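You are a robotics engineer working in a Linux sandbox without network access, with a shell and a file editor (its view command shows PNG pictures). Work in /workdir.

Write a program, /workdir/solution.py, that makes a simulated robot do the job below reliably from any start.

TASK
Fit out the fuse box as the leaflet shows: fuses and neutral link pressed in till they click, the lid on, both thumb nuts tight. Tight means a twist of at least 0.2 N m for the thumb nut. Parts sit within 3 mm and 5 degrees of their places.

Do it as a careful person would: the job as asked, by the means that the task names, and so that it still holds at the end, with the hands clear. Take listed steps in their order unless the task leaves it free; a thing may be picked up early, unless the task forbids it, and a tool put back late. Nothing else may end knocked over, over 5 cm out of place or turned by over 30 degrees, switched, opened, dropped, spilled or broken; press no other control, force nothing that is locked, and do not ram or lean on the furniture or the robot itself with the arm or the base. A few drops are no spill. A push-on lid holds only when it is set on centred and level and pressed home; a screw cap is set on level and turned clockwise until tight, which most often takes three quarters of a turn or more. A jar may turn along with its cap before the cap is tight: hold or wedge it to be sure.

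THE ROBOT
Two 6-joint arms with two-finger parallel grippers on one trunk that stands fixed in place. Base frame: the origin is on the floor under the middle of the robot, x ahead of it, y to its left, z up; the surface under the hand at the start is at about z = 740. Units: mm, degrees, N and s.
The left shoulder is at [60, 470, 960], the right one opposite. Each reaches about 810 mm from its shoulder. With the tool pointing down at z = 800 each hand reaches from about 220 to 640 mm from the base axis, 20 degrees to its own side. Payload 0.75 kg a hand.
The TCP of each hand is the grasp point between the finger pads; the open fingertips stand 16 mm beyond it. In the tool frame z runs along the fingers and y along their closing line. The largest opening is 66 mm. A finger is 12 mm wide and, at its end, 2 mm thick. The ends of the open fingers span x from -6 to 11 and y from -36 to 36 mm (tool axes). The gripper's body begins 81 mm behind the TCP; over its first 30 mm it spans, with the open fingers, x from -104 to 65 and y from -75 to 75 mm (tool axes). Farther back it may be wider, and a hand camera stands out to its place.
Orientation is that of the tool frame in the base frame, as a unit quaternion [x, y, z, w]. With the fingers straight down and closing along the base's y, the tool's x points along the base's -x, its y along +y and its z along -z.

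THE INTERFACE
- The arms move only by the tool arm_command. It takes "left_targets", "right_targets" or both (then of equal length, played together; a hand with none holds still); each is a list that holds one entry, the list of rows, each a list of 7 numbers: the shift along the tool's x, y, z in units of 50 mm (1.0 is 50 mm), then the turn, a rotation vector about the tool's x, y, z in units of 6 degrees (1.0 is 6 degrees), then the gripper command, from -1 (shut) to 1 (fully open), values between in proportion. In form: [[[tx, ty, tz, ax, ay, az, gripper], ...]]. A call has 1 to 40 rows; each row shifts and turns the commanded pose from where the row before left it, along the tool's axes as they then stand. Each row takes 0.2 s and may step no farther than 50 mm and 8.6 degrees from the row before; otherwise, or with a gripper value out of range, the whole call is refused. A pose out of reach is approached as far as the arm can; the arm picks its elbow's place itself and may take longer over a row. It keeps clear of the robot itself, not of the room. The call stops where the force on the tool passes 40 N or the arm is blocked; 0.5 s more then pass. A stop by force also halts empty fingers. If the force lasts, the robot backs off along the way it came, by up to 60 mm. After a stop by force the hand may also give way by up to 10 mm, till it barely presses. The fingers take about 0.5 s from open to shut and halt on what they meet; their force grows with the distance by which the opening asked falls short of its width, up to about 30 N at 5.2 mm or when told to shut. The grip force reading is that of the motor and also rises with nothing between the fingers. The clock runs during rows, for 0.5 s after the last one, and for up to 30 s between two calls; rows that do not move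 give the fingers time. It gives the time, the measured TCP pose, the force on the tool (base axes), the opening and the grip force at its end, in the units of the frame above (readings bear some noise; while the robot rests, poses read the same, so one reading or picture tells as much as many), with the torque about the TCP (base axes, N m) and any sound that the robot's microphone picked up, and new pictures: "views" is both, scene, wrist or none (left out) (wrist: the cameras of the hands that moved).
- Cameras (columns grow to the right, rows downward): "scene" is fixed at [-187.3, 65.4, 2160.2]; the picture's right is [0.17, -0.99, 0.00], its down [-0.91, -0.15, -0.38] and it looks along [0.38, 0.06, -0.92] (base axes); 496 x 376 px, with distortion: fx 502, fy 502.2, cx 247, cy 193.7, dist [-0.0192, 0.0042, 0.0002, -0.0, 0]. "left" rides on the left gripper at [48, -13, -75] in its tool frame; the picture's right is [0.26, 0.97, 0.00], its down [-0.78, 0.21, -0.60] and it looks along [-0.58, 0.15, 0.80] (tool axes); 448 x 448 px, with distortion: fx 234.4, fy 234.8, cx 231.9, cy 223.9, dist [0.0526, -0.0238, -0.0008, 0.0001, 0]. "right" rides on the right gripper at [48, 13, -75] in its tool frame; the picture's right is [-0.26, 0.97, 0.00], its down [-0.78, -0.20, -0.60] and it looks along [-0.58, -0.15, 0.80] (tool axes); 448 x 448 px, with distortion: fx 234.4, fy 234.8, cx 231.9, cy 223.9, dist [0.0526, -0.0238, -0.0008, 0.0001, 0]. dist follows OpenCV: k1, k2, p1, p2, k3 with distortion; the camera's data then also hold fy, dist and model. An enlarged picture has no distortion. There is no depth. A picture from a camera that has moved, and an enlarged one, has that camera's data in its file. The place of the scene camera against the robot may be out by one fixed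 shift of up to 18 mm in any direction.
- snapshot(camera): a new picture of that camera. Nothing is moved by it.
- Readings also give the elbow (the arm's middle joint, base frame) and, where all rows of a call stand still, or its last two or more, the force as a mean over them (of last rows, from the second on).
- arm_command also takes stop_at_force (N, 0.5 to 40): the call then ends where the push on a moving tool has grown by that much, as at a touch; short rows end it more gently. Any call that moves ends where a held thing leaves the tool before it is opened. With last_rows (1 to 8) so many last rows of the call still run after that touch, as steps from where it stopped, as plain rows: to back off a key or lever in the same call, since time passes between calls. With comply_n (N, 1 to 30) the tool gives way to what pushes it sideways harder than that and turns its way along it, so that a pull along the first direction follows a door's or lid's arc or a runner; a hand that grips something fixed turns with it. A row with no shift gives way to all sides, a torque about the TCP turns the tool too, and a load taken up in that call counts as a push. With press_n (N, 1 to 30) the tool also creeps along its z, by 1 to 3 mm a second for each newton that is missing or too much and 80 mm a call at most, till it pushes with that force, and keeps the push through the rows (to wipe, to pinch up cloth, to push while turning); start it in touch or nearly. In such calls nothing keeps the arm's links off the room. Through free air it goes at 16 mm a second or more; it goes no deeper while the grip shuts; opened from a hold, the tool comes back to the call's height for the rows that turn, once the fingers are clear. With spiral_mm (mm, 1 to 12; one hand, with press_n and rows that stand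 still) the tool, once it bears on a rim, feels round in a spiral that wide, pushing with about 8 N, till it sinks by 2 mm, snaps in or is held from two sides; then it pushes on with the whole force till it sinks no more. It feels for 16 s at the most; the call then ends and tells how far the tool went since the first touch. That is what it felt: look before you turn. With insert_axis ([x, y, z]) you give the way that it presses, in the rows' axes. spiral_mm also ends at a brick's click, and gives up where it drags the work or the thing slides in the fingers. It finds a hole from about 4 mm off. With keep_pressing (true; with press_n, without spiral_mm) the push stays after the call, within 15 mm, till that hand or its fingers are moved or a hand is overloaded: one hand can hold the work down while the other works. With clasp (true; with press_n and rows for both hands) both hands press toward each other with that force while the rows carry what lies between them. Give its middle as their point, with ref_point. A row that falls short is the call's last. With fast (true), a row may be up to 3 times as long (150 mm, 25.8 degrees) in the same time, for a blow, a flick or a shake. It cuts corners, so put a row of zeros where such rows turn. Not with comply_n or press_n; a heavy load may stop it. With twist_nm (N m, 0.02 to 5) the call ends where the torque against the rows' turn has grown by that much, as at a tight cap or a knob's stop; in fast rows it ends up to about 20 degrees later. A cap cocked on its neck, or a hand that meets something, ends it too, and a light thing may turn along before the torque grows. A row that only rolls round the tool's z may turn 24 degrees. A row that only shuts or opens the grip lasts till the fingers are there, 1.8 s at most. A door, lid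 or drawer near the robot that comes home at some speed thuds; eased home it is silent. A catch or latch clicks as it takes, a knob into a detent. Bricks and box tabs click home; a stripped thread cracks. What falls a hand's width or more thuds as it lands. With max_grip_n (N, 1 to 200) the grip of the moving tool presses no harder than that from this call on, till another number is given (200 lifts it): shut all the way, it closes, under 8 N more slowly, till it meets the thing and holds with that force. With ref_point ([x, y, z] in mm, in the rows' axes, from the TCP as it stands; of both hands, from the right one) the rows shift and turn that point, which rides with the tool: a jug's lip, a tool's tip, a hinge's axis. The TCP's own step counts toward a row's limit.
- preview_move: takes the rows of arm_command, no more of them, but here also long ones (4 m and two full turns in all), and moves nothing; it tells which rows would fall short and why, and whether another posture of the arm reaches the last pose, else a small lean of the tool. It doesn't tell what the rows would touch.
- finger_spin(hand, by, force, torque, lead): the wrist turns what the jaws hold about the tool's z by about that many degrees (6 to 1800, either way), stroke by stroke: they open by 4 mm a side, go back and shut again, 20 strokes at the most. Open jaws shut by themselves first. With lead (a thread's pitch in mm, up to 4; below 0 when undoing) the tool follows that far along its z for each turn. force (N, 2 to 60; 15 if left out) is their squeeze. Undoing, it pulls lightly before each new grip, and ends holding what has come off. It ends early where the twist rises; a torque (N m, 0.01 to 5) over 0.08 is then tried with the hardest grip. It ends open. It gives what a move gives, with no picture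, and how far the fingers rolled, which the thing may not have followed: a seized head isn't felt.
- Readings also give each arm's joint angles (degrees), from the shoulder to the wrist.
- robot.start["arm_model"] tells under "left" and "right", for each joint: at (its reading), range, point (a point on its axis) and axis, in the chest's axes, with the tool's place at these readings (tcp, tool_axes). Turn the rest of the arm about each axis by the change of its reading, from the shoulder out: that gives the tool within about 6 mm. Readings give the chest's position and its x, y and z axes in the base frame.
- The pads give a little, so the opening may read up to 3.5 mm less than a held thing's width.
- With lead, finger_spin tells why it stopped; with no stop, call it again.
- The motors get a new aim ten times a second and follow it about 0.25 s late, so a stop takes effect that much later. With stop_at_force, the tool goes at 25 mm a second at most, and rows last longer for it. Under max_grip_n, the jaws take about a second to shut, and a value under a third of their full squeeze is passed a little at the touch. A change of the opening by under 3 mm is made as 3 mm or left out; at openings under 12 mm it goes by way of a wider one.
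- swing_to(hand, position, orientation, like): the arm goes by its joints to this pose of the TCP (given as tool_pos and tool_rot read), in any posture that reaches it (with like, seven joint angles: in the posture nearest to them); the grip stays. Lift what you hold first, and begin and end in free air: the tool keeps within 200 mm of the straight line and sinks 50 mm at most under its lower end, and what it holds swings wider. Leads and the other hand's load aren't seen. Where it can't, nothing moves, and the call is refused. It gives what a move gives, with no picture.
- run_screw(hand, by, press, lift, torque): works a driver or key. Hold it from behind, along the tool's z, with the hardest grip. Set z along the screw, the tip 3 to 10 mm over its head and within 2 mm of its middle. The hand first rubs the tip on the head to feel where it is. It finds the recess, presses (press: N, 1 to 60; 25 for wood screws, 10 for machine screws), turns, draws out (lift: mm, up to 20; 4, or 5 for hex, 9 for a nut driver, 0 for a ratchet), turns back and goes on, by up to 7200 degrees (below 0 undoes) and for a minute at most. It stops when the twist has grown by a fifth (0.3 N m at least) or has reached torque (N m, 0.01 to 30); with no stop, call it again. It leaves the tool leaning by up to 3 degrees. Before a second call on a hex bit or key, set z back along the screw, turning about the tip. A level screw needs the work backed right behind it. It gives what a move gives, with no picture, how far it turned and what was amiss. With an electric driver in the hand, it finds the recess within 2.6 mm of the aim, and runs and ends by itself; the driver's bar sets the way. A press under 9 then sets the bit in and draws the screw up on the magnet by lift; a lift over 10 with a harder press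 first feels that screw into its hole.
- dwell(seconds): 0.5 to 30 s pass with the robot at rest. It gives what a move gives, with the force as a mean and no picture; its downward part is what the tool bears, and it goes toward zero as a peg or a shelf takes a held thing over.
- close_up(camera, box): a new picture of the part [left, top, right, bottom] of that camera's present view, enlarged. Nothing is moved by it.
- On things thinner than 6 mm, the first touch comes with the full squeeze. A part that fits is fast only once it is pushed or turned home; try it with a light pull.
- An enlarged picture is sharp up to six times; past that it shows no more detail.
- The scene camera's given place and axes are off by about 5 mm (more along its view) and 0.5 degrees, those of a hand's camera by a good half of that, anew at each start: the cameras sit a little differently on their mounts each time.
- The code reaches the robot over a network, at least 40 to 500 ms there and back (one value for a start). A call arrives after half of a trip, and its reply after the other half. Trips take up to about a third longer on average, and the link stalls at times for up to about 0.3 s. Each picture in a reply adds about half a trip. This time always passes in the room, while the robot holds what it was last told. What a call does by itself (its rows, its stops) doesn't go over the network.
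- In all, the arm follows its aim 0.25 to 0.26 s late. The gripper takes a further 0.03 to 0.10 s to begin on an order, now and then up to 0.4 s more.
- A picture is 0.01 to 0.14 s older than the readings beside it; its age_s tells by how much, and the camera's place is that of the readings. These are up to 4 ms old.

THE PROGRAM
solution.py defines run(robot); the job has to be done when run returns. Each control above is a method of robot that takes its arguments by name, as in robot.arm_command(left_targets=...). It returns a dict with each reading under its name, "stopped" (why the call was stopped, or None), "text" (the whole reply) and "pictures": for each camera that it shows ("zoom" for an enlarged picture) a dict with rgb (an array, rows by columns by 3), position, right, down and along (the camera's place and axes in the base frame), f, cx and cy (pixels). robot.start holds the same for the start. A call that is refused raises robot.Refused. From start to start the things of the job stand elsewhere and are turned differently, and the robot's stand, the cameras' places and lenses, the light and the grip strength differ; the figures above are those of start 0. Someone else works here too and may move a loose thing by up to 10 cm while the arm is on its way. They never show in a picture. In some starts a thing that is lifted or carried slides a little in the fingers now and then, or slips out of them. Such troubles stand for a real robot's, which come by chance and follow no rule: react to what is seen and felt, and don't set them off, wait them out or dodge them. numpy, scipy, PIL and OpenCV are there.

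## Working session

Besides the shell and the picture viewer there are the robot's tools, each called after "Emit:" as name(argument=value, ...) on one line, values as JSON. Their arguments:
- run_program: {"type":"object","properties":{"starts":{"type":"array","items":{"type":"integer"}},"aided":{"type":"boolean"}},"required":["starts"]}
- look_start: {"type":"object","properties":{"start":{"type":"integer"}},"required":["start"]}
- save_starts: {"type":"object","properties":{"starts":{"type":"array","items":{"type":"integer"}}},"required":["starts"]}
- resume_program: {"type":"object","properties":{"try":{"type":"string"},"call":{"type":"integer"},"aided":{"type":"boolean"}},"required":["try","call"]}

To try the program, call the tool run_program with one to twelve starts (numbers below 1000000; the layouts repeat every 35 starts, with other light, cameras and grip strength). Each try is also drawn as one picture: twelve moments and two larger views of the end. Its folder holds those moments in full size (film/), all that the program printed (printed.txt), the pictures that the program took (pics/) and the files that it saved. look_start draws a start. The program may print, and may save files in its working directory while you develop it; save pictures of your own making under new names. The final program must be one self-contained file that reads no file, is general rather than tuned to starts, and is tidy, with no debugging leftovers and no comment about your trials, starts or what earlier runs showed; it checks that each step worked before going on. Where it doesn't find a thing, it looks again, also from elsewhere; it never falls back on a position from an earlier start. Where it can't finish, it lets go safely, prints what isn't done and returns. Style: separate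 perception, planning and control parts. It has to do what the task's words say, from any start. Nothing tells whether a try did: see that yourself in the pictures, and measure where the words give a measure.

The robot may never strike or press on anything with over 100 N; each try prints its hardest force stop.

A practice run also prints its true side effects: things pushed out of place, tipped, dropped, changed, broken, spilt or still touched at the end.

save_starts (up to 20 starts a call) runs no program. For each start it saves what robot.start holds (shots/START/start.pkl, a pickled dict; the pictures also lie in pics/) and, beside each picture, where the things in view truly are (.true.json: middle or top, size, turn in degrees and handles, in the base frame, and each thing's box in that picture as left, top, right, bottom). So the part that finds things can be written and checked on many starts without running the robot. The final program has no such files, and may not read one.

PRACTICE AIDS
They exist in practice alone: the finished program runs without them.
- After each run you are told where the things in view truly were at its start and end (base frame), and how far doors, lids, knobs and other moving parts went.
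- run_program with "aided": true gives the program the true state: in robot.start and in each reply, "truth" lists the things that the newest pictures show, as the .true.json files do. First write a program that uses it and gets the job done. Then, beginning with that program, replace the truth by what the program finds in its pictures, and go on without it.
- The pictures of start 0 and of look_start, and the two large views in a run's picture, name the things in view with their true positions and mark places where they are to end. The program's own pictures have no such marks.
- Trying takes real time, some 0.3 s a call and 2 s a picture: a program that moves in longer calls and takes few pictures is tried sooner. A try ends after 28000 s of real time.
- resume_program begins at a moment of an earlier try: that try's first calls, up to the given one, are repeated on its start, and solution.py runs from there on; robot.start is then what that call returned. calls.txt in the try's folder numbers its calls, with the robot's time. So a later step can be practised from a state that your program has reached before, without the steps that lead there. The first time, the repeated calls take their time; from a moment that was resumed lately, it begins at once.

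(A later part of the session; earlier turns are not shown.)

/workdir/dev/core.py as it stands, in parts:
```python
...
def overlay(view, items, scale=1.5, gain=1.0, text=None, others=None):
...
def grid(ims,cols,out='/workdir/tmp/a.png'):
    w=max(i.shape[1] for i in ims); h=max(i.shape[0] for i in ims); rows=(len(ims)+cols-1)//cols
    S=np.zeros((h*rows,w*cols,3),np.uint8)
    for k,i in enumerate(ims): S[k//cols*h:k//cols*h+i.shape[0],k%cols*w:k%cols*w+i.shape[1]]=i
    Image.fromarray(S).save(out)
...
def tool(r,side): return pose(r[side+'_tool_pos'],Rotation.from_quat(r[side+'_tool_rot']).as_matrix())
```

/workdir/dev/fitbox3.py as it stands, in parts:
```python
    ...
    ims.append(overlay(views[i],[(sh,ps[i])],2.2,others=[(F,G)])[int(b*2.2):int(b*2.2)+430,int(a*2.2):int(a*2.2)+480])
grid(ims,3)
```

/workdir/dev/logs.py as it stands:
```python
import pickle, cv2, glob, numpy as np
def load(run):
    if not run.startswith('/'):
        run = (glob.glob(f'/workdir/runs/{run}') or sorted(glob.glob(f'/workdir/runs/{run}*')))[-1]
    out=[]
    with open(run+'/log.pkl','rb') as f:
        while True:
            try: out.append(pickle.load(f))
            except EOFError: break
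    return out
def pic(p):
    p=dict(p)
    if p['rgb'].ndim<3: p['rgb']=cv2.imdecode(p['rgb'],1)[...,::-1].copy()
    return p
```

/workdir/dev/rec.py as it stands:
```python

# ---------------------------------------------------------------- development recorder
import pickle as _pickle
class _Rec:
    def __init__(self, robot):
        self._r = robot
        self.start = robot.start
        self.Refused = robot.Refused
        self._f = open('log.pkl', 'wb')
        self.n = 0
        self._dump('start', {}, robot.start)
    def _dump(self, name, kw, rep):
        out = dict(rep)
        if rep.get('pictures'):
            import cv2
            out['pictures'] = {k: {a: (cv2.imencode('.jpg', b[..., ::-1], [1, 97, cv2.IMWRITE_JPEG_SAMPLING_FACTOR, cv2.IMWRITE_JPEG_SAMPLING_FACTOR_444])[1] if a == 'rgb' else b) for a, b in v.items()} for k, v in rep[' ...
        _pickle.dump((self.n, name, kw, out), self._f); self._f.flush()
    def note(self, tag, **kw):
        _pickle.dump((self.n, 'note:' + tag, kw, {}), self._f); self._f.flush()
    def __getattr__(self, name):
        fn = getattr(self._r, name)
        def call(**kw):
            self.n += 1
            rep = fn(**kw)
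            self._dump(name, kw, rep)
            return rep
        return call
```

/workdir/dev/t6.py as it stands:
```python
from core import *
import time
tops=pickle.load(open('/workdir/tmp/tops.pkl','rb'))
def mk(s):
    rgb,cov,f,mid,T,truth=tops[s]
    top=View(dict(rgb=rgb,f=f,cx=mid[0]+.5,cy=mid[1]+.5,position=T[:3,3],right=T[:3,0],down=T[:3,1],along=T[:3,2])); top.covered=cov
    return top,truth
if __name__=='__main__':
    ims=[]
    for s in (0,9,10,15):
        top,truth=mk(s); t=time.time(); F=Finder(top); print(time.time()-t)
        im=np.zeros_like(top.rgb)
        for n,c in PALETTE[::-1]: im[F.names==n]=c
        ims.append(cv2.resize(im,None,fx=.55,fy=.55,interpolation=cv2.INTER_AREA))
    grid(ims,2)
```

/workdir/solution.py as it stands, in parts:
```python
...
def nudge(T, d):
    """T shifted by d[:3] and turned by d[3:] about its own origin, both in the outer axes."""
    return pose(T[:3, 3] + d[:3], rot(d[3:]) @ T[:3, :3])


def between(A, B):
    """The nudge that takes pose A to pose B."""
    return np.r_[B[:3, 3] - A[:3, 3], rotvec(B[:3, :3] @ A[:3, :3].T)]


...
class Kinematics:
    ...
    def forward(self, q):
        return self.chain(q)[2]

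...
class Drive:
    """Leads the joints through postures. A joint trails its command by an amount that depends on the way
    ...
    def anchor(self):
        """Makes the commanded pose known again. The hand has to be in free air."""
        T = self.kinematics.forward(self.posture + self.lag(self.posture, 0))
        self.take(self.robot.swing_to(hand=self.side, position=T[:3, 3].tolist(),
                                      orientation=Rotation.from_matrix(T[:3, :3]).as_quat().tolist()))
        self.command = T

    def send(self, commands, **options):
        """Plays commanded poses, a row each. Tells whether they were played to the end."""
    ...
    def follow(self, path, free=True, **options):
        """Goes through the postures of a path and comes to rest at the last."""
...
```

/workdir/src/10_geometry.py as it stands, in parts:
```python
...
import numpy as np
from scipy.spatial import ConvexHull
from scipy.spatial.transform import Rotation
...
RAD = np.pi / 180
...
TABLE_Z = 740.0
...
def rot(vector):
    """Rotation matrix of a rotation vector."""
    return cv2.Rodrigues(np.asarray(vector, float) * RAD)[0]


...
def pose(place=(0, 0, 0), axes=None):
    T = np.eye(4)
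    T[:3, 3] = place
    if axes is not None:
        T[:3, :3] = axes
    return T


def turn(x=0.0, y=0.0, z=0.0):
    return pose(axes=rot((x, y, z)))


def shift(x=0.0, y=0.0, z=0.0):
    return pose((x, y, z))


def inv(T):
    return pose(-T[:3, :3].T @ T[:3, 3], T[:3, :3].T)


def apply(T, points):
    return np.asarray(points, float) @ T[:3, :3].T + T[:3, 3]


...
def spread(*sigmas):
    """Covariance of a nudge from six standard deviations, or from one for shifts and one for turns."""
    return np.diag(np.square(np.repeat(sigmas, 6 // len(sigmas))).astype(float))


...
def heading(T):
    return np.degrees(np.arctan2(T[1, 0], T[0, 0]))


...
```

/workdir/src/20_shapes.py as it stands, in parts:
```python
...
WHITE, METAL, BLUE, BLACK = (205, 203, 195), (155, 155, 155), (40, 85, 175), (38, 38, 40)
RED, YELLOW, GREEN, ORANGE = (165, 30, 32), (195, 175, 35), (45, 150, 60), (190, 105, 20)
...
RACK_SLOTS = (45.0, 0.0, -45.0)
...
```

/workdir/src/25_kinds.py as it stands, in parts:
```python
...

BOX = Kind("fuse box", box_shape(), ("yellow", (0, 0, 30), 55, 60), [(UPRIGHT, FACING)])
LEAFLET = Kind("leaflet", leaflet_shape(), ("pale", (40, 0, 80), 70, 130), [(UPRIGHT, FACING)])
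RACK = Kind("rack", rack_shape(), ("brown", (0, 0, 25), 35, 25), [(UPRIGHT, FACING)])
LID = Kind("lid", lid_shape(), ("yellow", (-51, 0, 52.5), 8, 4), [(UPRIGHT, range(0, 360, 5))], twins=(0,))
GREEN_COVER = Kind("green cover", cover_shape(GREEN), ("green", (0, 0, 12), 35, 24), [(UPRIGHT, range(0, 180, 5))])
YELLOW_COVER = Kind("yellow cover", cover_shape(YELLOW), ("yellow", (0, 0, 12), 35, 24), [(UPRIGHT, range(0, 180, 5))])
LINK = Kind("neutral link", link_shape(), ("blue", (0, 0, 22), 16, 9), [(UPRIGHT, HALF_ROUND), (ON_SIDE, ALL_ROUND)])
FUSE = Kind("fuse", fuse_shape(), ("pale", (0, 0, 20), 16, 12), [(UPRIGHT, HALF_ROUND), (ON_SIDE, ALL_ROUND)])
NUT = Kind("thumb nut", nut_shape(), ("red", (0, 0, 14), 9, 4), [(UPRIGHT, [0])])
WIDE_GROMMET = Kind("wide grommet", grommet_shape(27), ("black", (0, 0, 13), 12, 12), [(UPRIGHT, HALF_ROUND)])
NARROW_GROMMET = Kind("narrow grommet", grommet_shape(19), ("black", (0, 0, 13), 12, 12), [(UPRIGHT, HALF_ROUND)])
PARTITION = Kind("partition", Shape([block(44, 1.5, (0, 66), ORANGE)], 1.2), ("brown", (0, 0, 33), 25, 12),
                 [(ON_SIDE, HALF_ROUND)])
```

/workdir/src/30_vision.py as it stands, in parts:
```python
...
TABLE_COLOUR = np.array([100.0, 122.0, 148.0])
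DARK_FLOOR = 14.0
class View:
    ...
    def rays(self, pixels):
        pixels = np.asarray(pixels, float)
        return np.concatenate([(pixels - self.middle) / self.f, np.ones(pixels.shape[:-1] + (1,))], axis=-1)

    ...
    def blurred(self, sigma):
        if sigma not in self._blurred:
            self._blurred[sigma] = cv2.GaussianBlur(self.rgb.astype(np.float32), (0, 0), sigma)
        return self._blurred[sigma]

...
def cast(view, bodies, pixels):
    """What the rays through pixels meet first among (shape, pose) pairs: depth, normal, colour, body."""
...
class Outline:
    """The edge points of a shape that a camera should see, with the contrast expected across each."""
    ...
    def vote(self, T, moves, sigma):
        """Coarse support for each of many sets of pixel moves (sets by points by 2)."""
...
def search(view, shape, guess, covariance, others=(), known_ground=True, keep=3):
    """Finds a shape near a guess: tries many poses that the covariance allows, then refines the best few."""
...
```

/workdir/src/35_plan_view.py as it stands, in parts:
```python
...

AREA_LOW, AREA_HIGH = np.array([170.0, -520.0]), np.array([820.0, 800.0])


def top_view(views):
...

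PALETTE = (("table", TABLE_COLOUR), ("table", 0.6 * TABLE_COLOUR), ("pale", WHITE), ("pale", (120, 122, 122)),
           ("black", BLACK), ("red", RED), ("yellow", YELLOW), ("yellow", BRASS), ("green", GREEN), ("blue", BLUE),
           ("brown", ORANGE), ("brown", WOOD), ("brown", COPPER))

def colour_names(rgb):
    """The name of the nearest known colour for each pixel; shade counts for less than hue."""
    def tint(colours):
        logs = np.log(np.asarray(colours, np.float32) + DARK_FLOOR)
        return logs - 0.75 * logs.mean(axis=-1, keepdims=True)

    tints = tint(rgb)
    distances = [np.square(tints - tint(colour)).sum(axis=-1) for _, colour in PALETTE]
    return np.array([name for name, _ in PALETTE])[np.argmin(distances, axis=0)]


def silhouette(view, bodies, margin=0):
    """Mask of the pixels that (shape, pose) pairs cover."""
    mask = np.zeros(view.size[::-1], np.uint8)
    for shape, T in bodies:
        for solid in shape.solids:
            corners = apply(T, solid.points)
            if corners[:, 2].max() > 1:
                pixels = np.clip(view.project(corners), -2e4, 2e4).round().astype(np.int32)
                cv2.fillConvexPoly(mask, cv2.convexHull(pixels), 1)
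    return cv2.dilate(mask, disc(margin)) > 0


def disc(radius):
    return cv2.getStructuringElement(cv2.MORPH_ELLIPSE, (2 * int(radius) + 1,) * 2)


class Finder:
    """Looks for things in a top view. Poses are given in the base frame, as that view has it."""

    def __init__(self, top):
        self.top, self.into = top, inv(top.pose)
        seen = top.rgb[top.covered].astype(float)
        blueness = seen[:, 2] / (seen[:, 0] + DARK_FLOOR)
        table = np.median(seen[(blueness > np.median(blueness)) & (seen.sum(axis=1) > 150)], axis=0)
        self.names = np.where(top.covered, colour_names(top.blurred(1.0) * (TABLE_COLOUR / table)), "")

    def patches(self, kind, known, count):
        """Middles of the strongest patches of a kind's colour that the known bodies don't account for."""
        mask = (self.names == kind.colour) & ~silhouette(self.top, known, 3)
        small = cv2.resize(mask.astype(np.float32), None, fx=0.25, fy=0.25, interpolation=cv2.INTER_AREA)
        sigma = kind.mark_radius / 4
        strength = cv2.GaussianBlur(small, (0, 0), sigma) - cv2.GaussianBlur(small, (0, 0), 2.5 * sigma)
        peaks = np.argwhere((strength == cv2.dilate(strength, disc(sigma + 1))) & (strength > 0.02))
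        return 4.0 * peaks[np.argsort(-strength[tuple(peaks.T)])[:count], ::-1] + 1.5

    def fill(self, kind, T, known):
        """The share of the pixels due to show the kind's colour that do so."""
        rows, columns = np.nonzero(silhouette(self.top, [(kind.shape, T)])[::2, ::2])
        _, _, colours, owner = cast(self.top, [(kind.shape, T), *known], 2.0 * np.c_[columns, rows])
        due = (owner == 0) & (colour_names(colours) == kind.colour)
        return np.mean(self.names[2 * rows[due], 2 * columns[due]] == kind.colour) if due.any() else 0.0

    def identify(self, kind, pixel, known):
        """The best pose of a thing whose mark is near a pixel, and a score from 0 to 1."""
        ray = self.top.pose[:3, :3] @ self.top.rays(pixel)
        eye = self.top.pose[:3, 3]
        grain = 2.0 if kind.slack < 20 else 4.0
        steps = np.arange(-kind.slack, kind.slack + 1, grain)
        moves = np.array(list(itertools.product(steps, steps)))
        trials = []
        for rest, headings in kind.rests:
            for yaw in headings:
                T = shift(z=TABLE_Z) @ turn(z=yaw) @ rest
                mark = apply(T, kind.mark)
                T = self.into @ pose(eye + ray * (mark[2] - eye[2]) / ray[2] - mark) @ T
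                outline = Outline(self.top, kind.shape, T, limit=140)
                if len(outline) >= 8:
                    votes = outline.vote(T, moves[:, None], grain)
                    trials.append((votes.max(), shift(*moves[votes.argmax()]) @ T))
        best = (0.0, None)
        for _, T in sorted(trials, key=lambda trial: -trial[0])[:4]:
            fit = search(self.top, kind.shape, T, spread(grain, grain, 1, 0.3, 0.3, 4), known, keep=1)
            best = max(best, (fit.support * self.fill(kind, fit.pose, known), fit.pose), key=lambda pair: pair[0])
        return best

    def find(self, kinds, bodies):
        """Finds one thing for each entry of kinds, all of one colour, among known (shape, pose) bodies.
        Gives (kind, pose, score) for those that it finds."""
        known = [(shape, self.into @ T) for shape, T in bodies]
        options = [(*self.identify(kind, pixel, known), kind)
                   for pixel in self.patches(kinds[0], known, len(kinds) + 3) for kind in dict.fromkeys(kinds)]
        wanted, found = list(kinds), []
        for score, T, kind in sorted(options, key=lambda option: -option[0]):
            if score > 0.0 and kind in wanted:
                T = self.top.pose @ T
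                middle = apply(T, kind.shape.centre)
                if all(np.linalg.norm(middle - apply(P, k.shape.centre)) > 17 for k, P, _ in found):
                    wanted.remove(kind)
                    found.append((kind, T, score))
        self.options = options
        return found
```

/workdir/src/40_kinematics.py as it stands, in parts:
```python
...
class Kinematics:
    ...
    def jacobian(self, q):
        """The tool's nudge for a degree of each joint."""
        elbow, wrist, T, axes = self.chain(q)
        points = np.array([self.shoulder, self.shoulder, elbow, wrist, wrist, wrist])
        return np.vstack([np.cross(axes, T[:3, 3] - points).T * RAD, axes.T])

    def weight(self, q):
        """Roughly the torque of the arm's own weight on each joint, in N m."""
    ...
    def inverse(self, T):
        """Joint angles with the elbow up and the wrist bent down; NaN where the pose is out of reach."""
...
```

View /workdir/tmp/a.png

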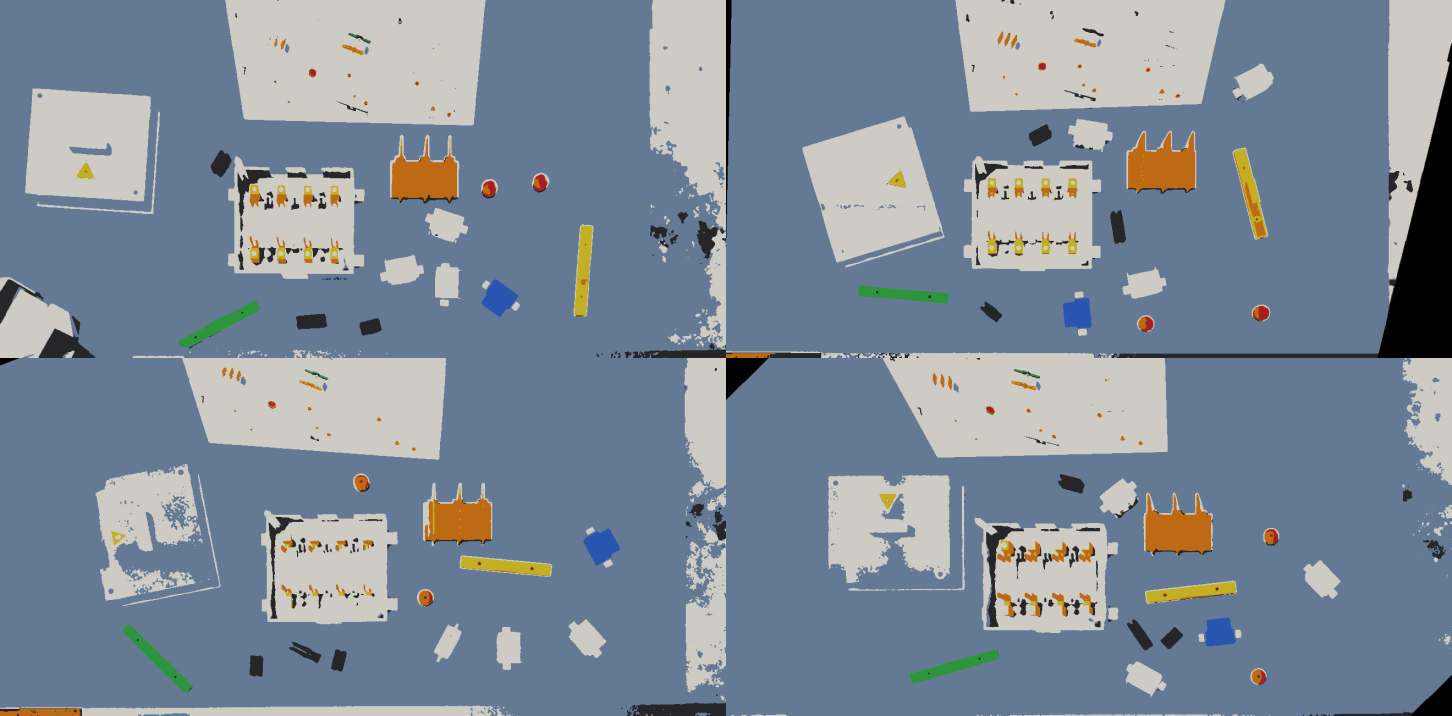

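```bash
cd /workdir; python3 - <<'E'
s=open('src/35_plan_view.py').read()
a=s.index('PALETTE = '); b=s.index('def silhouette')
s=s[:a]+'''def colour_names(rgb):
    """The name of the colour of each pixel of a picture in which the table has its usual colour."""
    rgb = np.asarray(rgb, np.float32)
    hue, saturation, value = np.moveaxis(cv2.cvtColor(rgb.reshape(-1, 1, 3), cv2.COLOR_RGB2HSV).reshape(rgb.shape), -1, 0)
    cold = (hue > 175) & (hue < 260)
    strong = saturation > 0.33
    return np.select([(value < 58) & (saturation < 0.5), cold & (saturation > 0.58), cold & (saturation > 0.19),
                      strong & ((hue < 11) | (hue > 330)), strong & (hue < 39), strong & (hue < 75), strong & (hue <= 175)],
                     ["black", "blue", "table", "red", "brown", "yellow", "green"], "pale")


'''+s[b:]
open('src/35_plan_view.py','w').write(s)
s=open('dev/t6.py').read()
s=s.replace("for n,c in PALETTE[::-1]:","for n,c in dict(table=TABLE_COLOUR,pale=WHITE,black=BLACK,blue=BLUE,red=RED,brown=ORANGE,yellow=YELLOW,green=GREEN).items():").replace("(0,9,10,15)","(0,9,10,15,1,2,3,8,12,14)").replace("fx=.55,fy=.55","fx=.38,fy=.38").replace("grid(ims,2)","grid(ims,3)")
open('dev/t6.py','w').write(s)
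E
python3 dev/t6.py
```

```text
0.17925310134887695
0.14426279067993164
0.11573171615600586
0.11248922348022461
0.10828828811645508
0.1082298755645752
0.10153651237487793
0.10749697685241699
0.10650467872619629
0.09951615333557129
```

View /workdir/tmp/a.png

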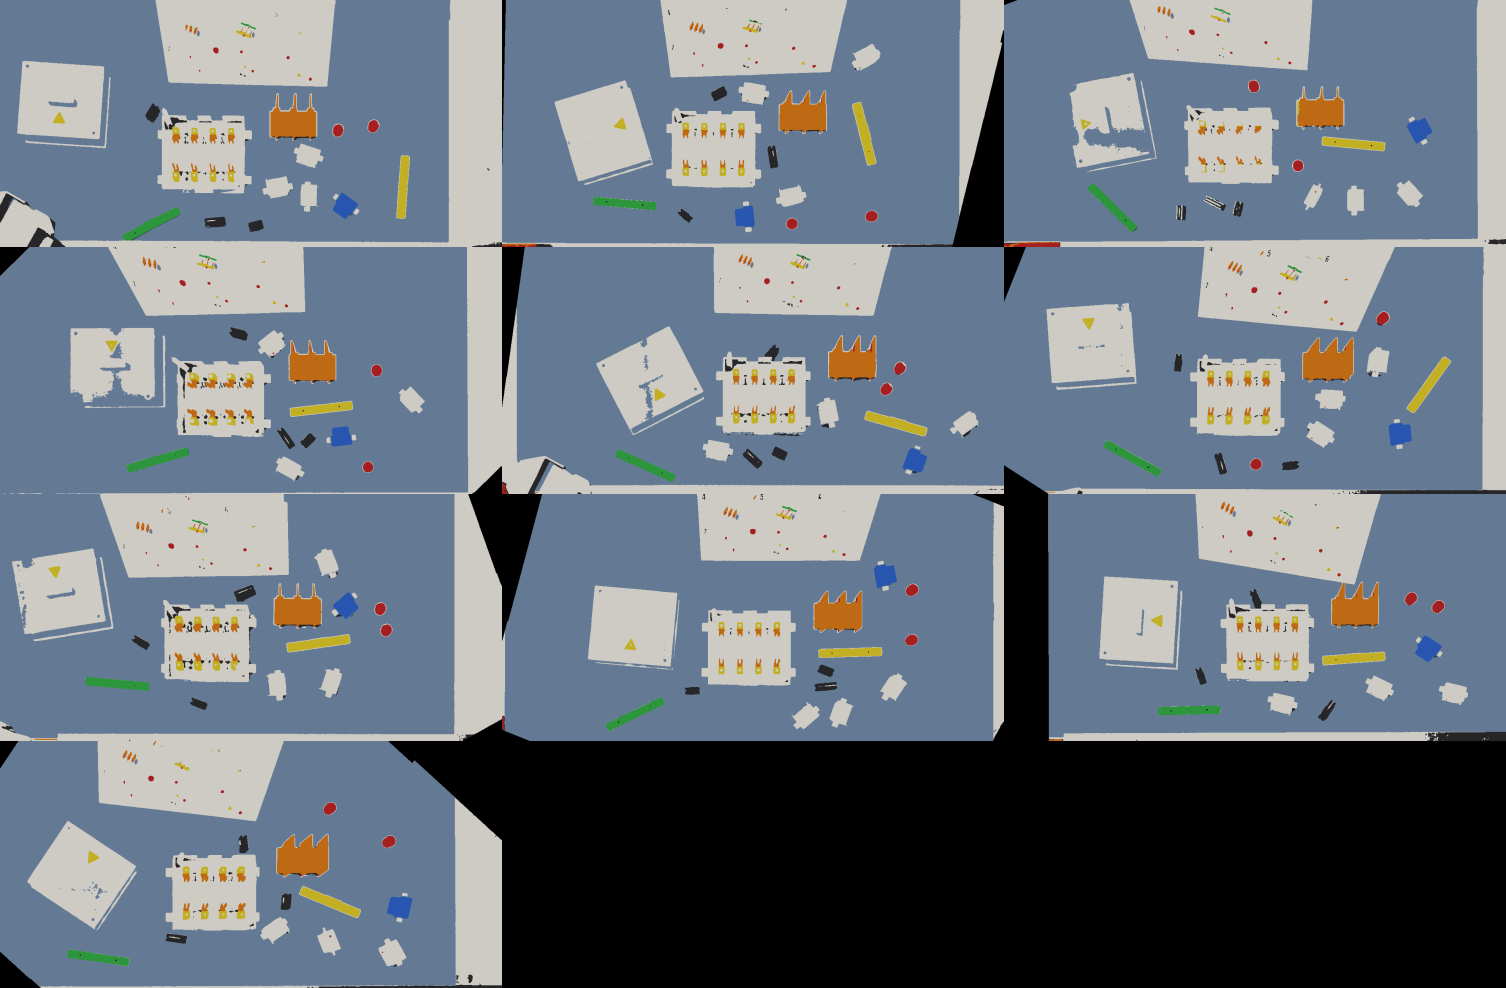

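```bash
cd /workdir; python3 - <<'E'
s=open('src/35_plan_view.py').read()
s=s.replace('''    return np.select([(value < 58) & (saturation < 0.5), cold''','''    return np.select([value < np.interp(saturation, (0.15, 0.3, 0.5, 0.55), (82, 58, 50, 0)), cold''')
open('src/35_plan_view.py','w').write(s)
s=open('src/25_kinds.py').read()
s=s.replace('("yellow", (0, 0, 30), 55, 60)','("pale", (0, 0, 20), 60, 60)')
open('src/25_kinds.py','w').write(s)
E
cat > dev/t7.py <<'E'
from t6 import *
G=[[BOX],[LEAFLET],[RACK],[LID],[GREEN_COVER],[YELLOW_COVER],[LINK],[NUT]*2,[FUSE]*3,[WIDE_GROMMET,NARROW_GROMMET,NARROW_GROMMET]]
NM={'lid':'box lid','green cover':'terminal cover','yellow cover':'terminal cover','fuse':'blade fuse'}
ims=[]; res={}
for s in map(int,sys.argv[1:]):
    top,truth=mk(s); t=time.time(); F=Finder(top); bodies=[]; line=''; res[s]=[]; errs=[]
    for g in G:
        f=F.find(g,bodies)
        for k,T,sc in f:
            bodies.append((k.shape,T)); res[s].append((k.name,T))
            if k is RACK: bodies+=[(PARTITION.shape,T@shift(0,y,6)) for y in RACK_SLOTS]
            c=apply(T,k.shape.centre); tr=[x for x in truth if x['name']==NM.get(k.name,k.name)]
            if tr and k is not LEAFLET: e=min((c-x['centre'] for x in tr),key=np.linalg.norm); errs.append(e)
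        rest=sorted([o[0] for o in F.options],reverse=True)
        line+=f'{g[0].name[:6]} '+','.join('%.2f'%x[2] for x in f)+'|'+','.join('%.2f'%x for x in [r for r in rest if r not in [x[2] for x in f]][:2])+'  '
    errs=np.array(errs); m=np.median(errs,0)
    print(s,'%.1fs'%(time.time()-t),line,'\n    offset',m,'dev',np.linalg.norm((errs-m)[:,:2],axis=1).round(0),flush=True)
    ims.append(overlay(top,[(sh,F.into@T) for sh,T in bodies],1.0))
    pickle.dump(res[s],open(f'/workdir/tmp/found{s}.pkl','wb'))
grid(ims[:2],1,f'/workdir/tmp/a{sys.argv[1]}.png')
E
export OMP_NUM_THREADS=1; (python3 dev/t7.py 10 1 0 2 3 > tmp/o1 2>&1 &  python3 dev/t7.py 8 9 12 14 15 > tmp/o2 2>&1; wait); cat tmp/o1 tmp/o2
```

```text
10 39.3s fuse b 0.49|0.12,0.05  leafle 0.71|0.70,0.07  rack 0.64|0.13  lid 0.18|0.16,0.14  green  0.71|  yellow 0.17|0.01  neutra 0.70|  thumb  0.76,0.43|0.39,0.21  fuse 0.63,0.61,0.23|0.16,0.14  wide g 0.80,0.74,0.35|0.39,0.36   
    offset [ 6.76  1.18 -0.16] dev [574.   3.  34.   5.   1. 667.   5.   5. 181.   3.   2. 617.]
1 39.1s fuse b 0.49|0.14,0.10  leafle 0.74|0.73,0.15  rack 0.59|  lid 0.75|0.17,0.14  green  0.71|  yellow 0.68|  neutra 0.65|  thumb  0.72,0.69|0.12  fuse 0.61,0.58,0.55|0.25,0.25  wide g 0.82,0.74,0.27|0.58,0.39   
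    offset [-2.67 14.8  -0.11] dev [  3.   4.   0.   2.   2.   2.   3.   1.   3.   2.   2. 491.]
0 40.7s fuse b 0.10|0.09,0.07  leafle 0.57|0.22,0.08  rack 0.56|0.03  lid 0.65|0.14,0.14  green  0.71|  yellow 0.81|0.07,0.02  neutra 0.66|  thumb  0.70,0.70|  fuse 0.63,0.59,0.58|0.22,0.04  wide g 0.84,0.81,0.75|0.66,0.59   
    offset [-18.36  13.92  -0.18] dev [6. 4. 4. 1. 5. 3. 0. 1. 0. 2. 3. 4.]
2 38.8s fuse b 0.55|0.12,0.06  leafle 0.74|0.73,0.14  rack 0.54|  lid 0.68|0.17,0.14  green  0.75|  yellow 0.87|  neutra 0.68|  thumb  0.85,0.80|  fuse 0.63,0.62,0.57|0.07,0.03  wide g 0.77,0.76,0.72|0.56,0.39   
    offset [ -5.48 -11.1   -0.23] dev [5. 4. 1. 2. 1. 3. 1. 1. 2. 4. 1. 2.]
3 39.4s fuse b 0.45|0.09,0.05  leafle 0.60|0.29,0.11  rack 0.67|  lid 0.70|0.19,0.18  green  0.78|  yellow 0.74|  neutra 0.59|  thumb  0.82,0.80|  fuse 0.68,0.67,0.59|0.26,0.25  wide g 0.88,0.74,0.70|0.73,0.36   
    offset [-3.14  2.1  -0.18] dev [2. 2. 0. 1. 2. 2. 0. 1. 1. 1. 2. 2.]
8 37.7s fuse b 0.55|0.12,0.12  leafle 0.67|0.67,0.10  rack 0.59|  lid 0.63|0.22,0.18  green  0.70|  yellow 0.82|  neutra 0.66|  thumb  0.84,0.83|0.11  fuse 0.62,0.62,0.58|0.11,0.10  wide g 0.76,0.75,0.74|0.68,0.35   
    offset [-12.7    3.95  -0.19] dev [6. 6. 1. 4. 3. 4. 0. 0. 1. 0. 4. 0.]
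9 39.9s fuse b 0.59|0.11,0.06  leafle 0.73|0.73,0.12  rack 0.62|0.33  lid 0.70|0.15,0.14  green  0.72|  yellow 0.80|  neutra 0.62|  thumb  0.87,0.86|0.32,0.30  fuse 0.61,0.59,0.56|0.12,0.05  wide g 0.80,0.78,0.68|0.63,0.37   
    offset [-0.94 -5.71 -0.21] dev [2. 2. 1. 0. 2. 3. 4. 1. 3. 1. 1. 1.]
12 39.0s fuse b 0.44|0.11,0.10  leafle 0.72|0.72,0.07  rack 0.56|  lid 0.60|0.20,0.20  green  0.68|  yellow 0.61|  neutra 0.59|  thumb  0.81,0.78|  fuse 0.58,0.51,0.51|0.26,0.13  wide g 0.71,0.63,0.14|0.59,0.52   
    offset [-2.25 11.7  -0.09] dev [ 10.   9.   1.   5.   5.   6.  10.   2.   9.   5.   4. 171.]
14 40.9s fuse b 0.43|0.14,0.12  leafle 0.67|0.07,0.01  rack 0.42|  lid 0.58|0.22,0.16  green  0.72|  yellow 0.68|  neutra 0.55|  thumb  0.79,0.78|0.01,0.01  fuse 0.66,0.59,0.56|0.06,0.01  wide g 0.71,0.71,0.70|0.65,0.60   
    offset [-6.1  -3.79 -0.26] dev [9. 8. 1. 4. 5. 5. 1. 4. 3. 6. 1. 4.]
15 40.9s fuse b 0.14|0.10,0.07  leafle 0.52|0.18,0.06  rack 0.66|0.03  lid 0.63|0.18,0.17  green  0.75|  yellow 0.67|0.07,0.01  neutra 0.61|  thumb  0.86,0.76|0.00  fuse 0.64,0.55,0.51|0.29,0.02  wide g 0.80,0.74,0.74|0.66,0.39   
    offset [-8.16 11.39 -0.14] dev [2. 2. 3. 2. 3. 5. 2. 5. 4. 1. 4. 1.]
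```

View /workdir/tmp/a10.png

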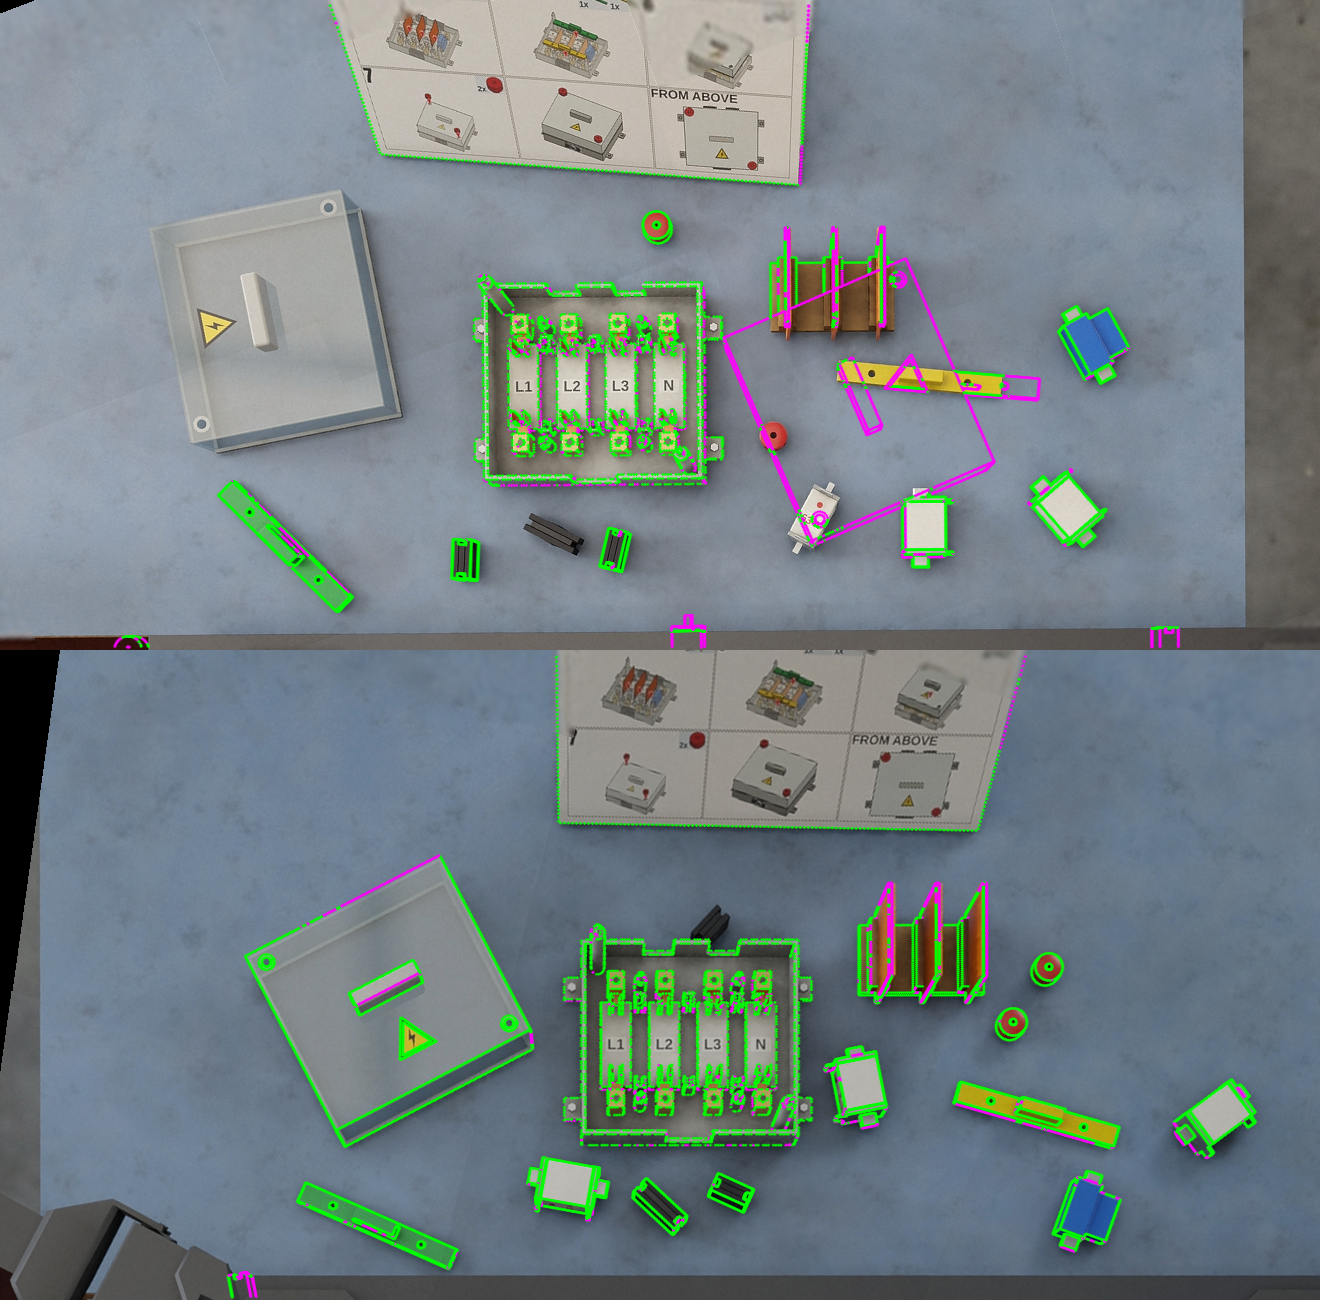

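```bash
cd /workdir; python3 - <<'E'
s=open('src/35_plan_view.py').read()
a=s.index('class Finder')
s=s[:a]+'''class Finder:
    """Looks for things in a top view. Poses are given in the base frame, as that view has it."""

    def __init__(self, top):
        self.top, self.into = top, inv(top.pose)
        seen = top.rgb[top.covered].astype(float)
        blueness = seen[:, 2] / (seen[:, 0] + DARK_FLOOR)
        table = np.median(seen[(blueness >= np.median(blueness)) & (seen.sum(axis=1) > 120)], axis=0)
        self.names = np.where(top.covered, colour_names(top.blurred(1.0) * (TABLE_COLOUR / table)), "")
        bare = cv2.morphologyEx((self.names == "table").astype(np.uint8), cv2.MORPH_OPEN, disc(8))
        self.table = np.zeros_like(bare)
        if bare.any():
            cv2.fillConvexPoly(self.table, cv2.convexHull(cv2.findNonZero(bare)), 1)

    def patches(self, kind, known, count):
        """Middles of the strongest patches of a kind's colour that the known bodies don't account for."""
        mask = (self.names == kind.colour) & (self.table > 0) & ~silhouette(self.top, known, 2)
        small = cv2.resize(mask.astype(np.float32), None, fx=0.25, fy=0.25, interpolation=cv2.INTER_AREA)
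        sigma = kind.mark_radius / 4
        strength = cv2.GaussianBlur(small, (0, 0), sigma) - cv2.GaussianBlur(small, (0, 0), 2.5 * sigma)
        peaks = np.argwhere((strength == cv2.dilate(strength, disc(sigma + 1))) & (strength > 0.1 * strength.max())
                            & (strength > 0.003))
        return 4.0 * peaks[np.argsort(-strength[tuple(peaks.T)])[:count], ::-1] + 1.5

    def fill(self, kind, T, known):
        """How far the pixels that the thing should cover have the colours that it should show."""
        rows, columns = np.nonzero(silhouette(self.top, [(kind.shape, T)])[::2, ::2] & self.top.covered[::2, ::2])
        _, _, colours, owner = cast(self.top, [(kind.shape, T), *known], 2.0 * np.c_[columns, rows])
        if np.sum(owner == 0) < 20:
            return 0.0
        due, seen = colour_names(colours[owner == 0]), self.names[2 * rows, 2 * columns][owner == 0]
        return (np.mean(seen == due) + np.sum((seen == due) & (due == kind.colour)) / max(1, np.sum(due == kind.colour))) / 2

    def identify(self, kind, pixel, known):
        """The score, from 0 to 1, and the pose of the best match for a thing whose mark is near a pixel."""
        ray = self.top.pose[:3, :3] @ self.top.rays(pixel)
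        eye = self.top.pose[:3, 3]
        grain = 2.0 if kind.slack < 20 else 4.0
        steps = np.arange(-kind.slack, kind.slack + 1, grain)
        moves = np.array(list(itertools.product(steps, steps)))
        trials = []
        for rest, headings in kind.rests:
            for yaw in headings:
                T = shift(z=TABLE_Z) @ turn(z=yaw) @ rest
                mark = apply(T, kind.mark)
                T = self.into @ pose(eye + ray * (mark[2] - eye[2]) / ray[2] - mark) @ T
                outline = Outline(self.top, kind.shape, T, limit=140)
                if len(outline) >= 8:
                    votes = outline.vote(T, moves[:, None], grain)
                    trials.append((votes.max(), shift(*moves[votes.argmax()]) @ T))
        best = (0.0, None)
        for _, T in sorted(trials, key=lambda trial: -trial[0])[:4]:
            fit = search(self.top, kind.shape, T, spread(grain, grain, 1, 0.3, 0.3, 4), known, keep=1)
            best = max(best, (fit.support * self.fill(kind, fit.pose, known), fit.pose), key=lambda pair: pair[0])
        return best

    def find(self, kinds, bodies):
        """Looks for one thing for each entry of kinds, all of one colour, among known (shape, pose) bodies.
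        Gives a pose or None for each."""
        known = [(shape, self.into @ T) for shape, T in bodies]
        matches, taken = [], np.zeros(self.names.shape, bool)
        for pixel in self.patches(kinds[0], known, len(kinds) + 4):
            if taken[int(pixel[1]), int(pixel[0])]:
                continue
            match = {kind: self.identify(kind, pixel, known) for kind in dict.fromkeys(kinds)}
            best = max(match, key=lambda kind: match[kind][0])
            self.scores.append(round(match[best][0], 2))
            if match[best][0] > FAIR_MATCH:
                matches.append(match)
                taken |= silhouette(self.top, [(best.shape, match[best][1])], 3)
            if sum(max(score for score, _ in m.values()) > GOOD_MATCH for m in matches) >= len(kinds):
                break
        poses = [None] * len(kinds)
        scores = np.reshape([[match[kind][0] for kind in kinds] for match in matches], (-1, len(kinds)))
        for row, column in zip(*linear_sum_assignment(scores, maximize=True)):
            if scores[row, column] > FAIR_MATCH:
                poses[column] = self.top.pose @ matches[row][kinds[column]][1]
        return poses
'''
s=s.replace('''np.array([820.0, 800.0])
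''','''np.array([820.0, 800.0])
FAIR_MATCH, GOOD_MATCH = 0.3, 0.5
''')
s=s.replace("strong = saturation > 0.33","strong = saturation > 0.27")
open('src/35_plan_view.py','w').write(s)
s=open('src/25_kinds.py').read()
s=s.replace('("pale", (0, 0, 20), 60, 60)','("brown", (0, 0, 30), 55, 40)')
open('src/25_kinds.py','w').write(s)
s=open('src/10_geometry.py').read()
s=s.replace('from scipy.spatial import ConvexHull','from scipy.optimize import linear_sum_assignment\nfrom scipy.spatial import ConvexHull')
open('src/10_geometry.py','w').write(s)
E
cat > dev/t7.py <<'E'
from t6 import *
G=[[LEAFLET],[RACK],[BOX],[GREEN_COVER],[YELLOW_COVER],[LID],[LINK],[NUT]*2,[FUSE]*3,[WIDE_GROMMET,NARROW_GROMMET,NARROW_GROMMET]]
NM={'lid':'box lid','green cover':'terminal cover','yellow cover':'terminal cover','fuse':'blade fuse'}
ims=[]; res={}
for s in map(int,sys.argv[1:]):
    top,truth=mk(s); t=time.time(); F=Finder(top); bodies=[]; line=''; res[s]=[]; errs=[]
    for g in G:
        F.scores=[]; f=F.find(g,bodies)
        for k,T in zip(g,f):
            if T is None: line+='MISSING '; continue
            bodies.append((k.shape,T)); res[s].append((k.name,T))
            if k is RACK: bodies+=[(PARTITION.shape,T@shift(0,y,6)) for y in RACK_SLOTS]
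            c=apply(T,k.shape.centre); tr=[x for x in truth if x['name']==NM.get(k.name,k.name)]
            if tr and k is not LEAFLET: e=min((c-x['centre'] for x in tr),key=np.linalg.norm); errs.append(e)
        line+=f'{g[0].name[:6]} '+','.join('%.2f'%x for x in F.scores)+'  '
    errs=np.array(errs); m=np.median(errs,0)
    print(s,'%.1fs'%(time.time()-t),line,'\n    dev',np.linalg.norm((errs-m)[:,:2],axis=1).round(0),'box',res[s][2][1][:2,3]-m[:2],'%.1f'%heading(res[s][2][1]),flush=True)
    ims.append(overlay(top,[(sh,F.into@T) for sh,T in bodies],1.0))
    pickle.dump(res[s],open(f'/workdir/tmp/found{s}.pkl','wb'))
grid(ims[:2],1,f'/workdir/tmp/a{sys.argv[1]}.png')
E
export OMP_NUM_THREADS=1; (python3 dev/t7.py 10 1 0 2 3 > tmp/o1 2>&1 &  python3 dev/t7.py 8 9 12 14 15 > tmp/o2 2>&1; wait); cat tmp/o1 tmp/o2
```

```text
10 15.7s leafle 0.71  rack 0.64  fuse b 0.48  green  0.71  yellow 0.74  lid 0.48  neutra 0.69  thumb  0.78,0.81  fuse 0.63,0.59,0.56  wide g 0.80,0.74,0.66   
    dev [4. 2. 4. 3. 2. 0. 3. 2. 1. 2. 4. 2.] box [421.97 199.72] 0.5
1 17.8s leafle 0.06,0.73  rack 0.60  fuse b 0.57  green  0.70  yellow 0.68  lid 0.70  neutra 0.64  thumb  0.74,0.72  fuse 0.58,0.61,0.55  wide g 0.82,0.74,0.73   
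    dev [3. 2. 2. 3. 3. 2. 1. 2. 5. 1. 1. 2.] box [423.28  99.1 ] 0.0
0 17.9s leafle 0.07,0.66  rack 0.57  fuse b 0.49  green  0.70  yellow 0.81  lid 0.59  neutra 0.65  thumb  0.72,0.71  fuse 0.59,0.59,0.63  wide g 0.75,0.81,0.84   
    dev [4. 4. 6. 1. 3. 5. 2. 0. 0. 3. 4. 2.] box [423.49 247.49] -0.3
2 18.2s leafle 0.14,0.74  rack 0.55  fuse b 0.59  green  0.75  yellow 0.86  lid 0.65  neutra 0.67  thumb  0.81,0.85  fuse 0.57,0.63,0.62  wide g 0.76,0.72,0.77   
    dev [4. 1. 5. 2. 3. 1. 2. 1. 1. 2. 1. 4.] box [423.64 198.1 ] -0.4
3 18.2s leafle 0.10,0.60  rack 0.68  fuse b 0.53  green  0.77  yellow 0.74  lid 0.63  neutra 0.58  thumb  0.81,0.83  fuse 0.59,0.68,0.67  wide g 0.88,0.74,0.70   
    dev [2. 0. 2. 1. 2. 2. 1. 0. 1. 1. 2. 2.] box [423.66 249.26] -0.1
8 17.5s leafle 0.11,0.66  rack 0.59  fuse b 0.55  green  0.69  yellow 0.82  lid 0.62  neutra 0.66  thumb  0.83,0.85  fuse 0.58,0.61,0.62  wide g 0.75,0.76,0.74   
    dev [6. 1. 6. 4. 4. 3. 1. 0. 0. 0. 4. 0.] box [423.64 147.43] -0.3
9 19.0s leafle 0.08,0.73  rack 0.62  fuse b 0.63  green  0.72  yellow 0.80  lid 0.68  neutra 0.62  thumb  0.86,0.87  fuse 0.61,0.56,0.59  wide g 0.80,0.78,0.68   
    dev [2. 1. 2. 0. 3. 2. 4. 3. 1. 1. 1. 1.] box [423.01 249.38] -0.2
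12 18.8s leafle 0.08,0.71  rack 0.57  fuse b 0.46  green  0.68  yellow 0.61  lid 0.57  neutra 0.58  thumb  0.80,0.82  fuse 0.51,0.50,0.58  wide g 0.63,0.71,0.73   
    dev [ 7.  1.  8.  7.  8.  7.  3. 10.  9.  3.  4.  7.] box [423.19  97.62] 0.1
14 19.7s leafle 0.06,0.67  rack 0.42  fuse b 0.46,0.03  green  0.72  yellow 0.68  lid 0.56  neutra 0.54  thumb  0.78,0.79  fuse 0.59,0.56,0.66  wide g 0.71,0.70,0.71   
    dev [8. 1. 9. 4. 5. 5. 4. 3. 1. 6. 1. 4.] box [423.23 244.9 ] 0.4
15 16.1s leafle 0.52  rack 0.66  fuse b 0.49  green  0.74  yellow 0.68  lid 0.56  neutra 0.61  thumb  0.76,0.87  fuse 0.51,0.55,0.64  wide g 0.74,0.80,0.74   
    dev [2. 3. 2. 2. 5. 3. 4. 5. 2. 1. 4. 1.] box [422.81 198.66] 0.2
```

```bash
cd /workdir
cat > dev/t8.py <<'E'
from core import *
rows=[]
for s in (0,1,2,3,8,9,10,12,14,15):
    log=load(f'007_start{s}'); K=Kinematics(log[0][3],'left'); C=None
    for n,nm,kw,r in log:
        if nm=='swing_to' and kw['hand']=='left': C=pose(kw['position'],Rotation.from_quat(kw['orientation']).as_matrix())
        if nm=='arm_command' and 'left_targets' in kw:
            for row in kw['left_targets'][0]: C=C@pose(np.array(row[:3])*50,rot(np.array(row[3:6])*6))
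            q=K.inverse(tool(r,'left')); lag=K.inverse(C)-q
            J=K.jacobian(q); tau=J[:3].T@np.array(r['left_force'])/RAD/1000+J[3:].T@np.array(r['left_torque'])
            if np.abs(lag).max()<4: rows.append((s,*lag,*tau,*K.weight(q)))
R=np.array(rows); print(len(R))
for j in range(6):
    lag,tau,w=R[:,1+j],R[:,7+j],R[:,13+j]
    A=np.c_[lag,w,np.ones(len(R))]; x=np.linalg.lstsq(A,tau,rcond=None)[0]
    print(j,'tau = %.2f lag + %.2f w + %.2f'%tuple(x),'res %.3f'%np.std(tau-A@x),'sd tau %.2f lag %.2f'%(tau.std(),lag.std()), 'corr %.2f'%np.corrcoef(lag,tau)[0,1])
E
python3 dev/t8.py; python3 - <<'E'
import sys; sys.path.insert(0,'/workdir/dev')
from core import *
for run in ('006_start1','006_start2'):
    log=load(run); 
    for n,nm,kw,r in log:
        if any(k in kw for k in ('press_n','stop_at_force')): print(n,nm,{k:v for k,v in kw.items() if 'targets' not in k},r['left_tool_pos'],r['left_force'],r['left_torque'],r['stopped'])
E
```

```text
280
0 tau = -0.01 lag + 0.00 w + 0.04 res 0.277 sd tau 0.28 lag 0.23 corr -0.01
1 tau = 0.35 lag + 0.01 w + 0.60 res 0.520 sd tau 0.53 lag 0.26 corr 0.16
2 tau = -1.04 lag + -1.89 w + 6.44 res 1.099 sd tau 1.17 lag 0.35 corr -0.29
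3 tau = -0.01 lag + 0.39 w + -0.01 res 0.099 sd tau 0.10 lag 0.43 corr -0.06
4 tau = -0.50 lag + -1.95 w + -0.04 res 0.631 sd tau 0.65 lag 0.29 corr -0.07
5 tau = -0.01 lag + 2.10 w + -0.00 res 0.031 sd tau 0.03 lag 1.25 corr 0.04
106 arm_command {'stop_at_force': 8, 'views': 'wrist'} [386.0, 138.9, 793.7] [0.7, -0.5, 0.6] [-0.1, -0.06, 0.06] stopped in row 7 (left hand): the force on the tool changed by as much as was asked; the commanded pose now lies on the row's line, as far along as the tool got
109 arm_command {'press_n': 20, 'views': 'wrist'} [386.3, 138.9, 793.6] [-6.9, 7.3, 18.1] [0.1, 0.15, 0.02] None
106 arm_command {'stop_at_force': 8, 'views': 'wrist'} [385.4, 237.1, 798.8] [2.1, -1.7, 2.9] [-0.11, -0.05, 0.04] stopped in row 6 (left hand): the force on the tool changed by as much as was asked; the commanded pose now lies on the row's line, as far along as the tool got
109 arm_command {'press_n': 20, 'views': 'wrist'} [384.4, 240.0, 794.7] [-3.1, 2.0, -1.0] [-0.07, -0.23, -0.03] stopped in row 4 (left hand): the force on the tool passed its limit at 40 N (the readings are from after the stop); the commanded pose is now the measured one
```

```bash
cd /workdir; cat > dev/e5.py <<'E'

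DOWN=np.diag([-1.,1,-1])
np.set_printoptions(precision=2, suppress=True, linewidth=170)
def run(robot):
    robot=_Rec(robot)
    d=Drive(robot,'right'); K=d.kinematics
    def jgo(T):
        q=K.inverse(T); n=1
        while True:
            P=K.forward(np.linspace(d.posture,q,n+1)); e=np.array([between(a,b) for a,b in zip(P,P[1:])])
            if np.linalg.norm(e[:,:3],axis=1).max()<34 and np.linalg.norm(e[:,3:],axis=1).max()<6: break
            n+=1
        d.follow(np.linspace(d.posture,q,n+1)[1:]); return between(T,d.tool)
    d.anchor(); d.jaws=-1.0
    for R in (DOWN,rot([-30,-15,0])@DOWN,rot([30,0,0])@rot([0,0,90])@DOWN):
        jgo(pose([520,-350,900],R)); jgo(pose([520,-350,790],R)); d.anchor()
        z=785
        while z>725:
            T=pose([520,-350,z],R); d.follow([K.inverse(T)],free=False)
            if d.tool[2,3]-z>2.5: break
            z-=4
        q=d.posture.copy(); J=K.jacobian(q); print('touch',d.tool[:3,3])
        for F in ((0,0,-5),(0,0,-10),(0,0,-15),(0,0,-20),(0,0,-25),(0,0,-30),(0,0,-20),(6,0,-20),(-6,0,-20),(0,6,-20),(0,-6,-20),(0,0,-10),(0,0,-2)):
            tau=J[:3].T@np.array(F)/RAD/1000
            C=K.forward(q+d.lag(q,0)+tau*np.array([.2,.11,.125,.6,.4,.6]))
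            ok=d.send([C,C,C])
            if not ok: print(d.reply['stopped']); d.command=d.tool; break
            robot.note('press',F=F,lag=K.inverse(C)-d.posture-d.lag(d.posture,0),q=d.posture,q0=q,force=d.force,torque=d.reply['right_torque'])
            print(F,d.force,between(K.forward(q),d.tool))
        d.follow([K.inverse(nudge(d.tool,np.r_[0,0,k,0,0,0])) for k in (10,30,60)],free=False)
E
cat src/*.py dev/rec.py dev/e5.py > solution.py
```

```text
(no output)
```

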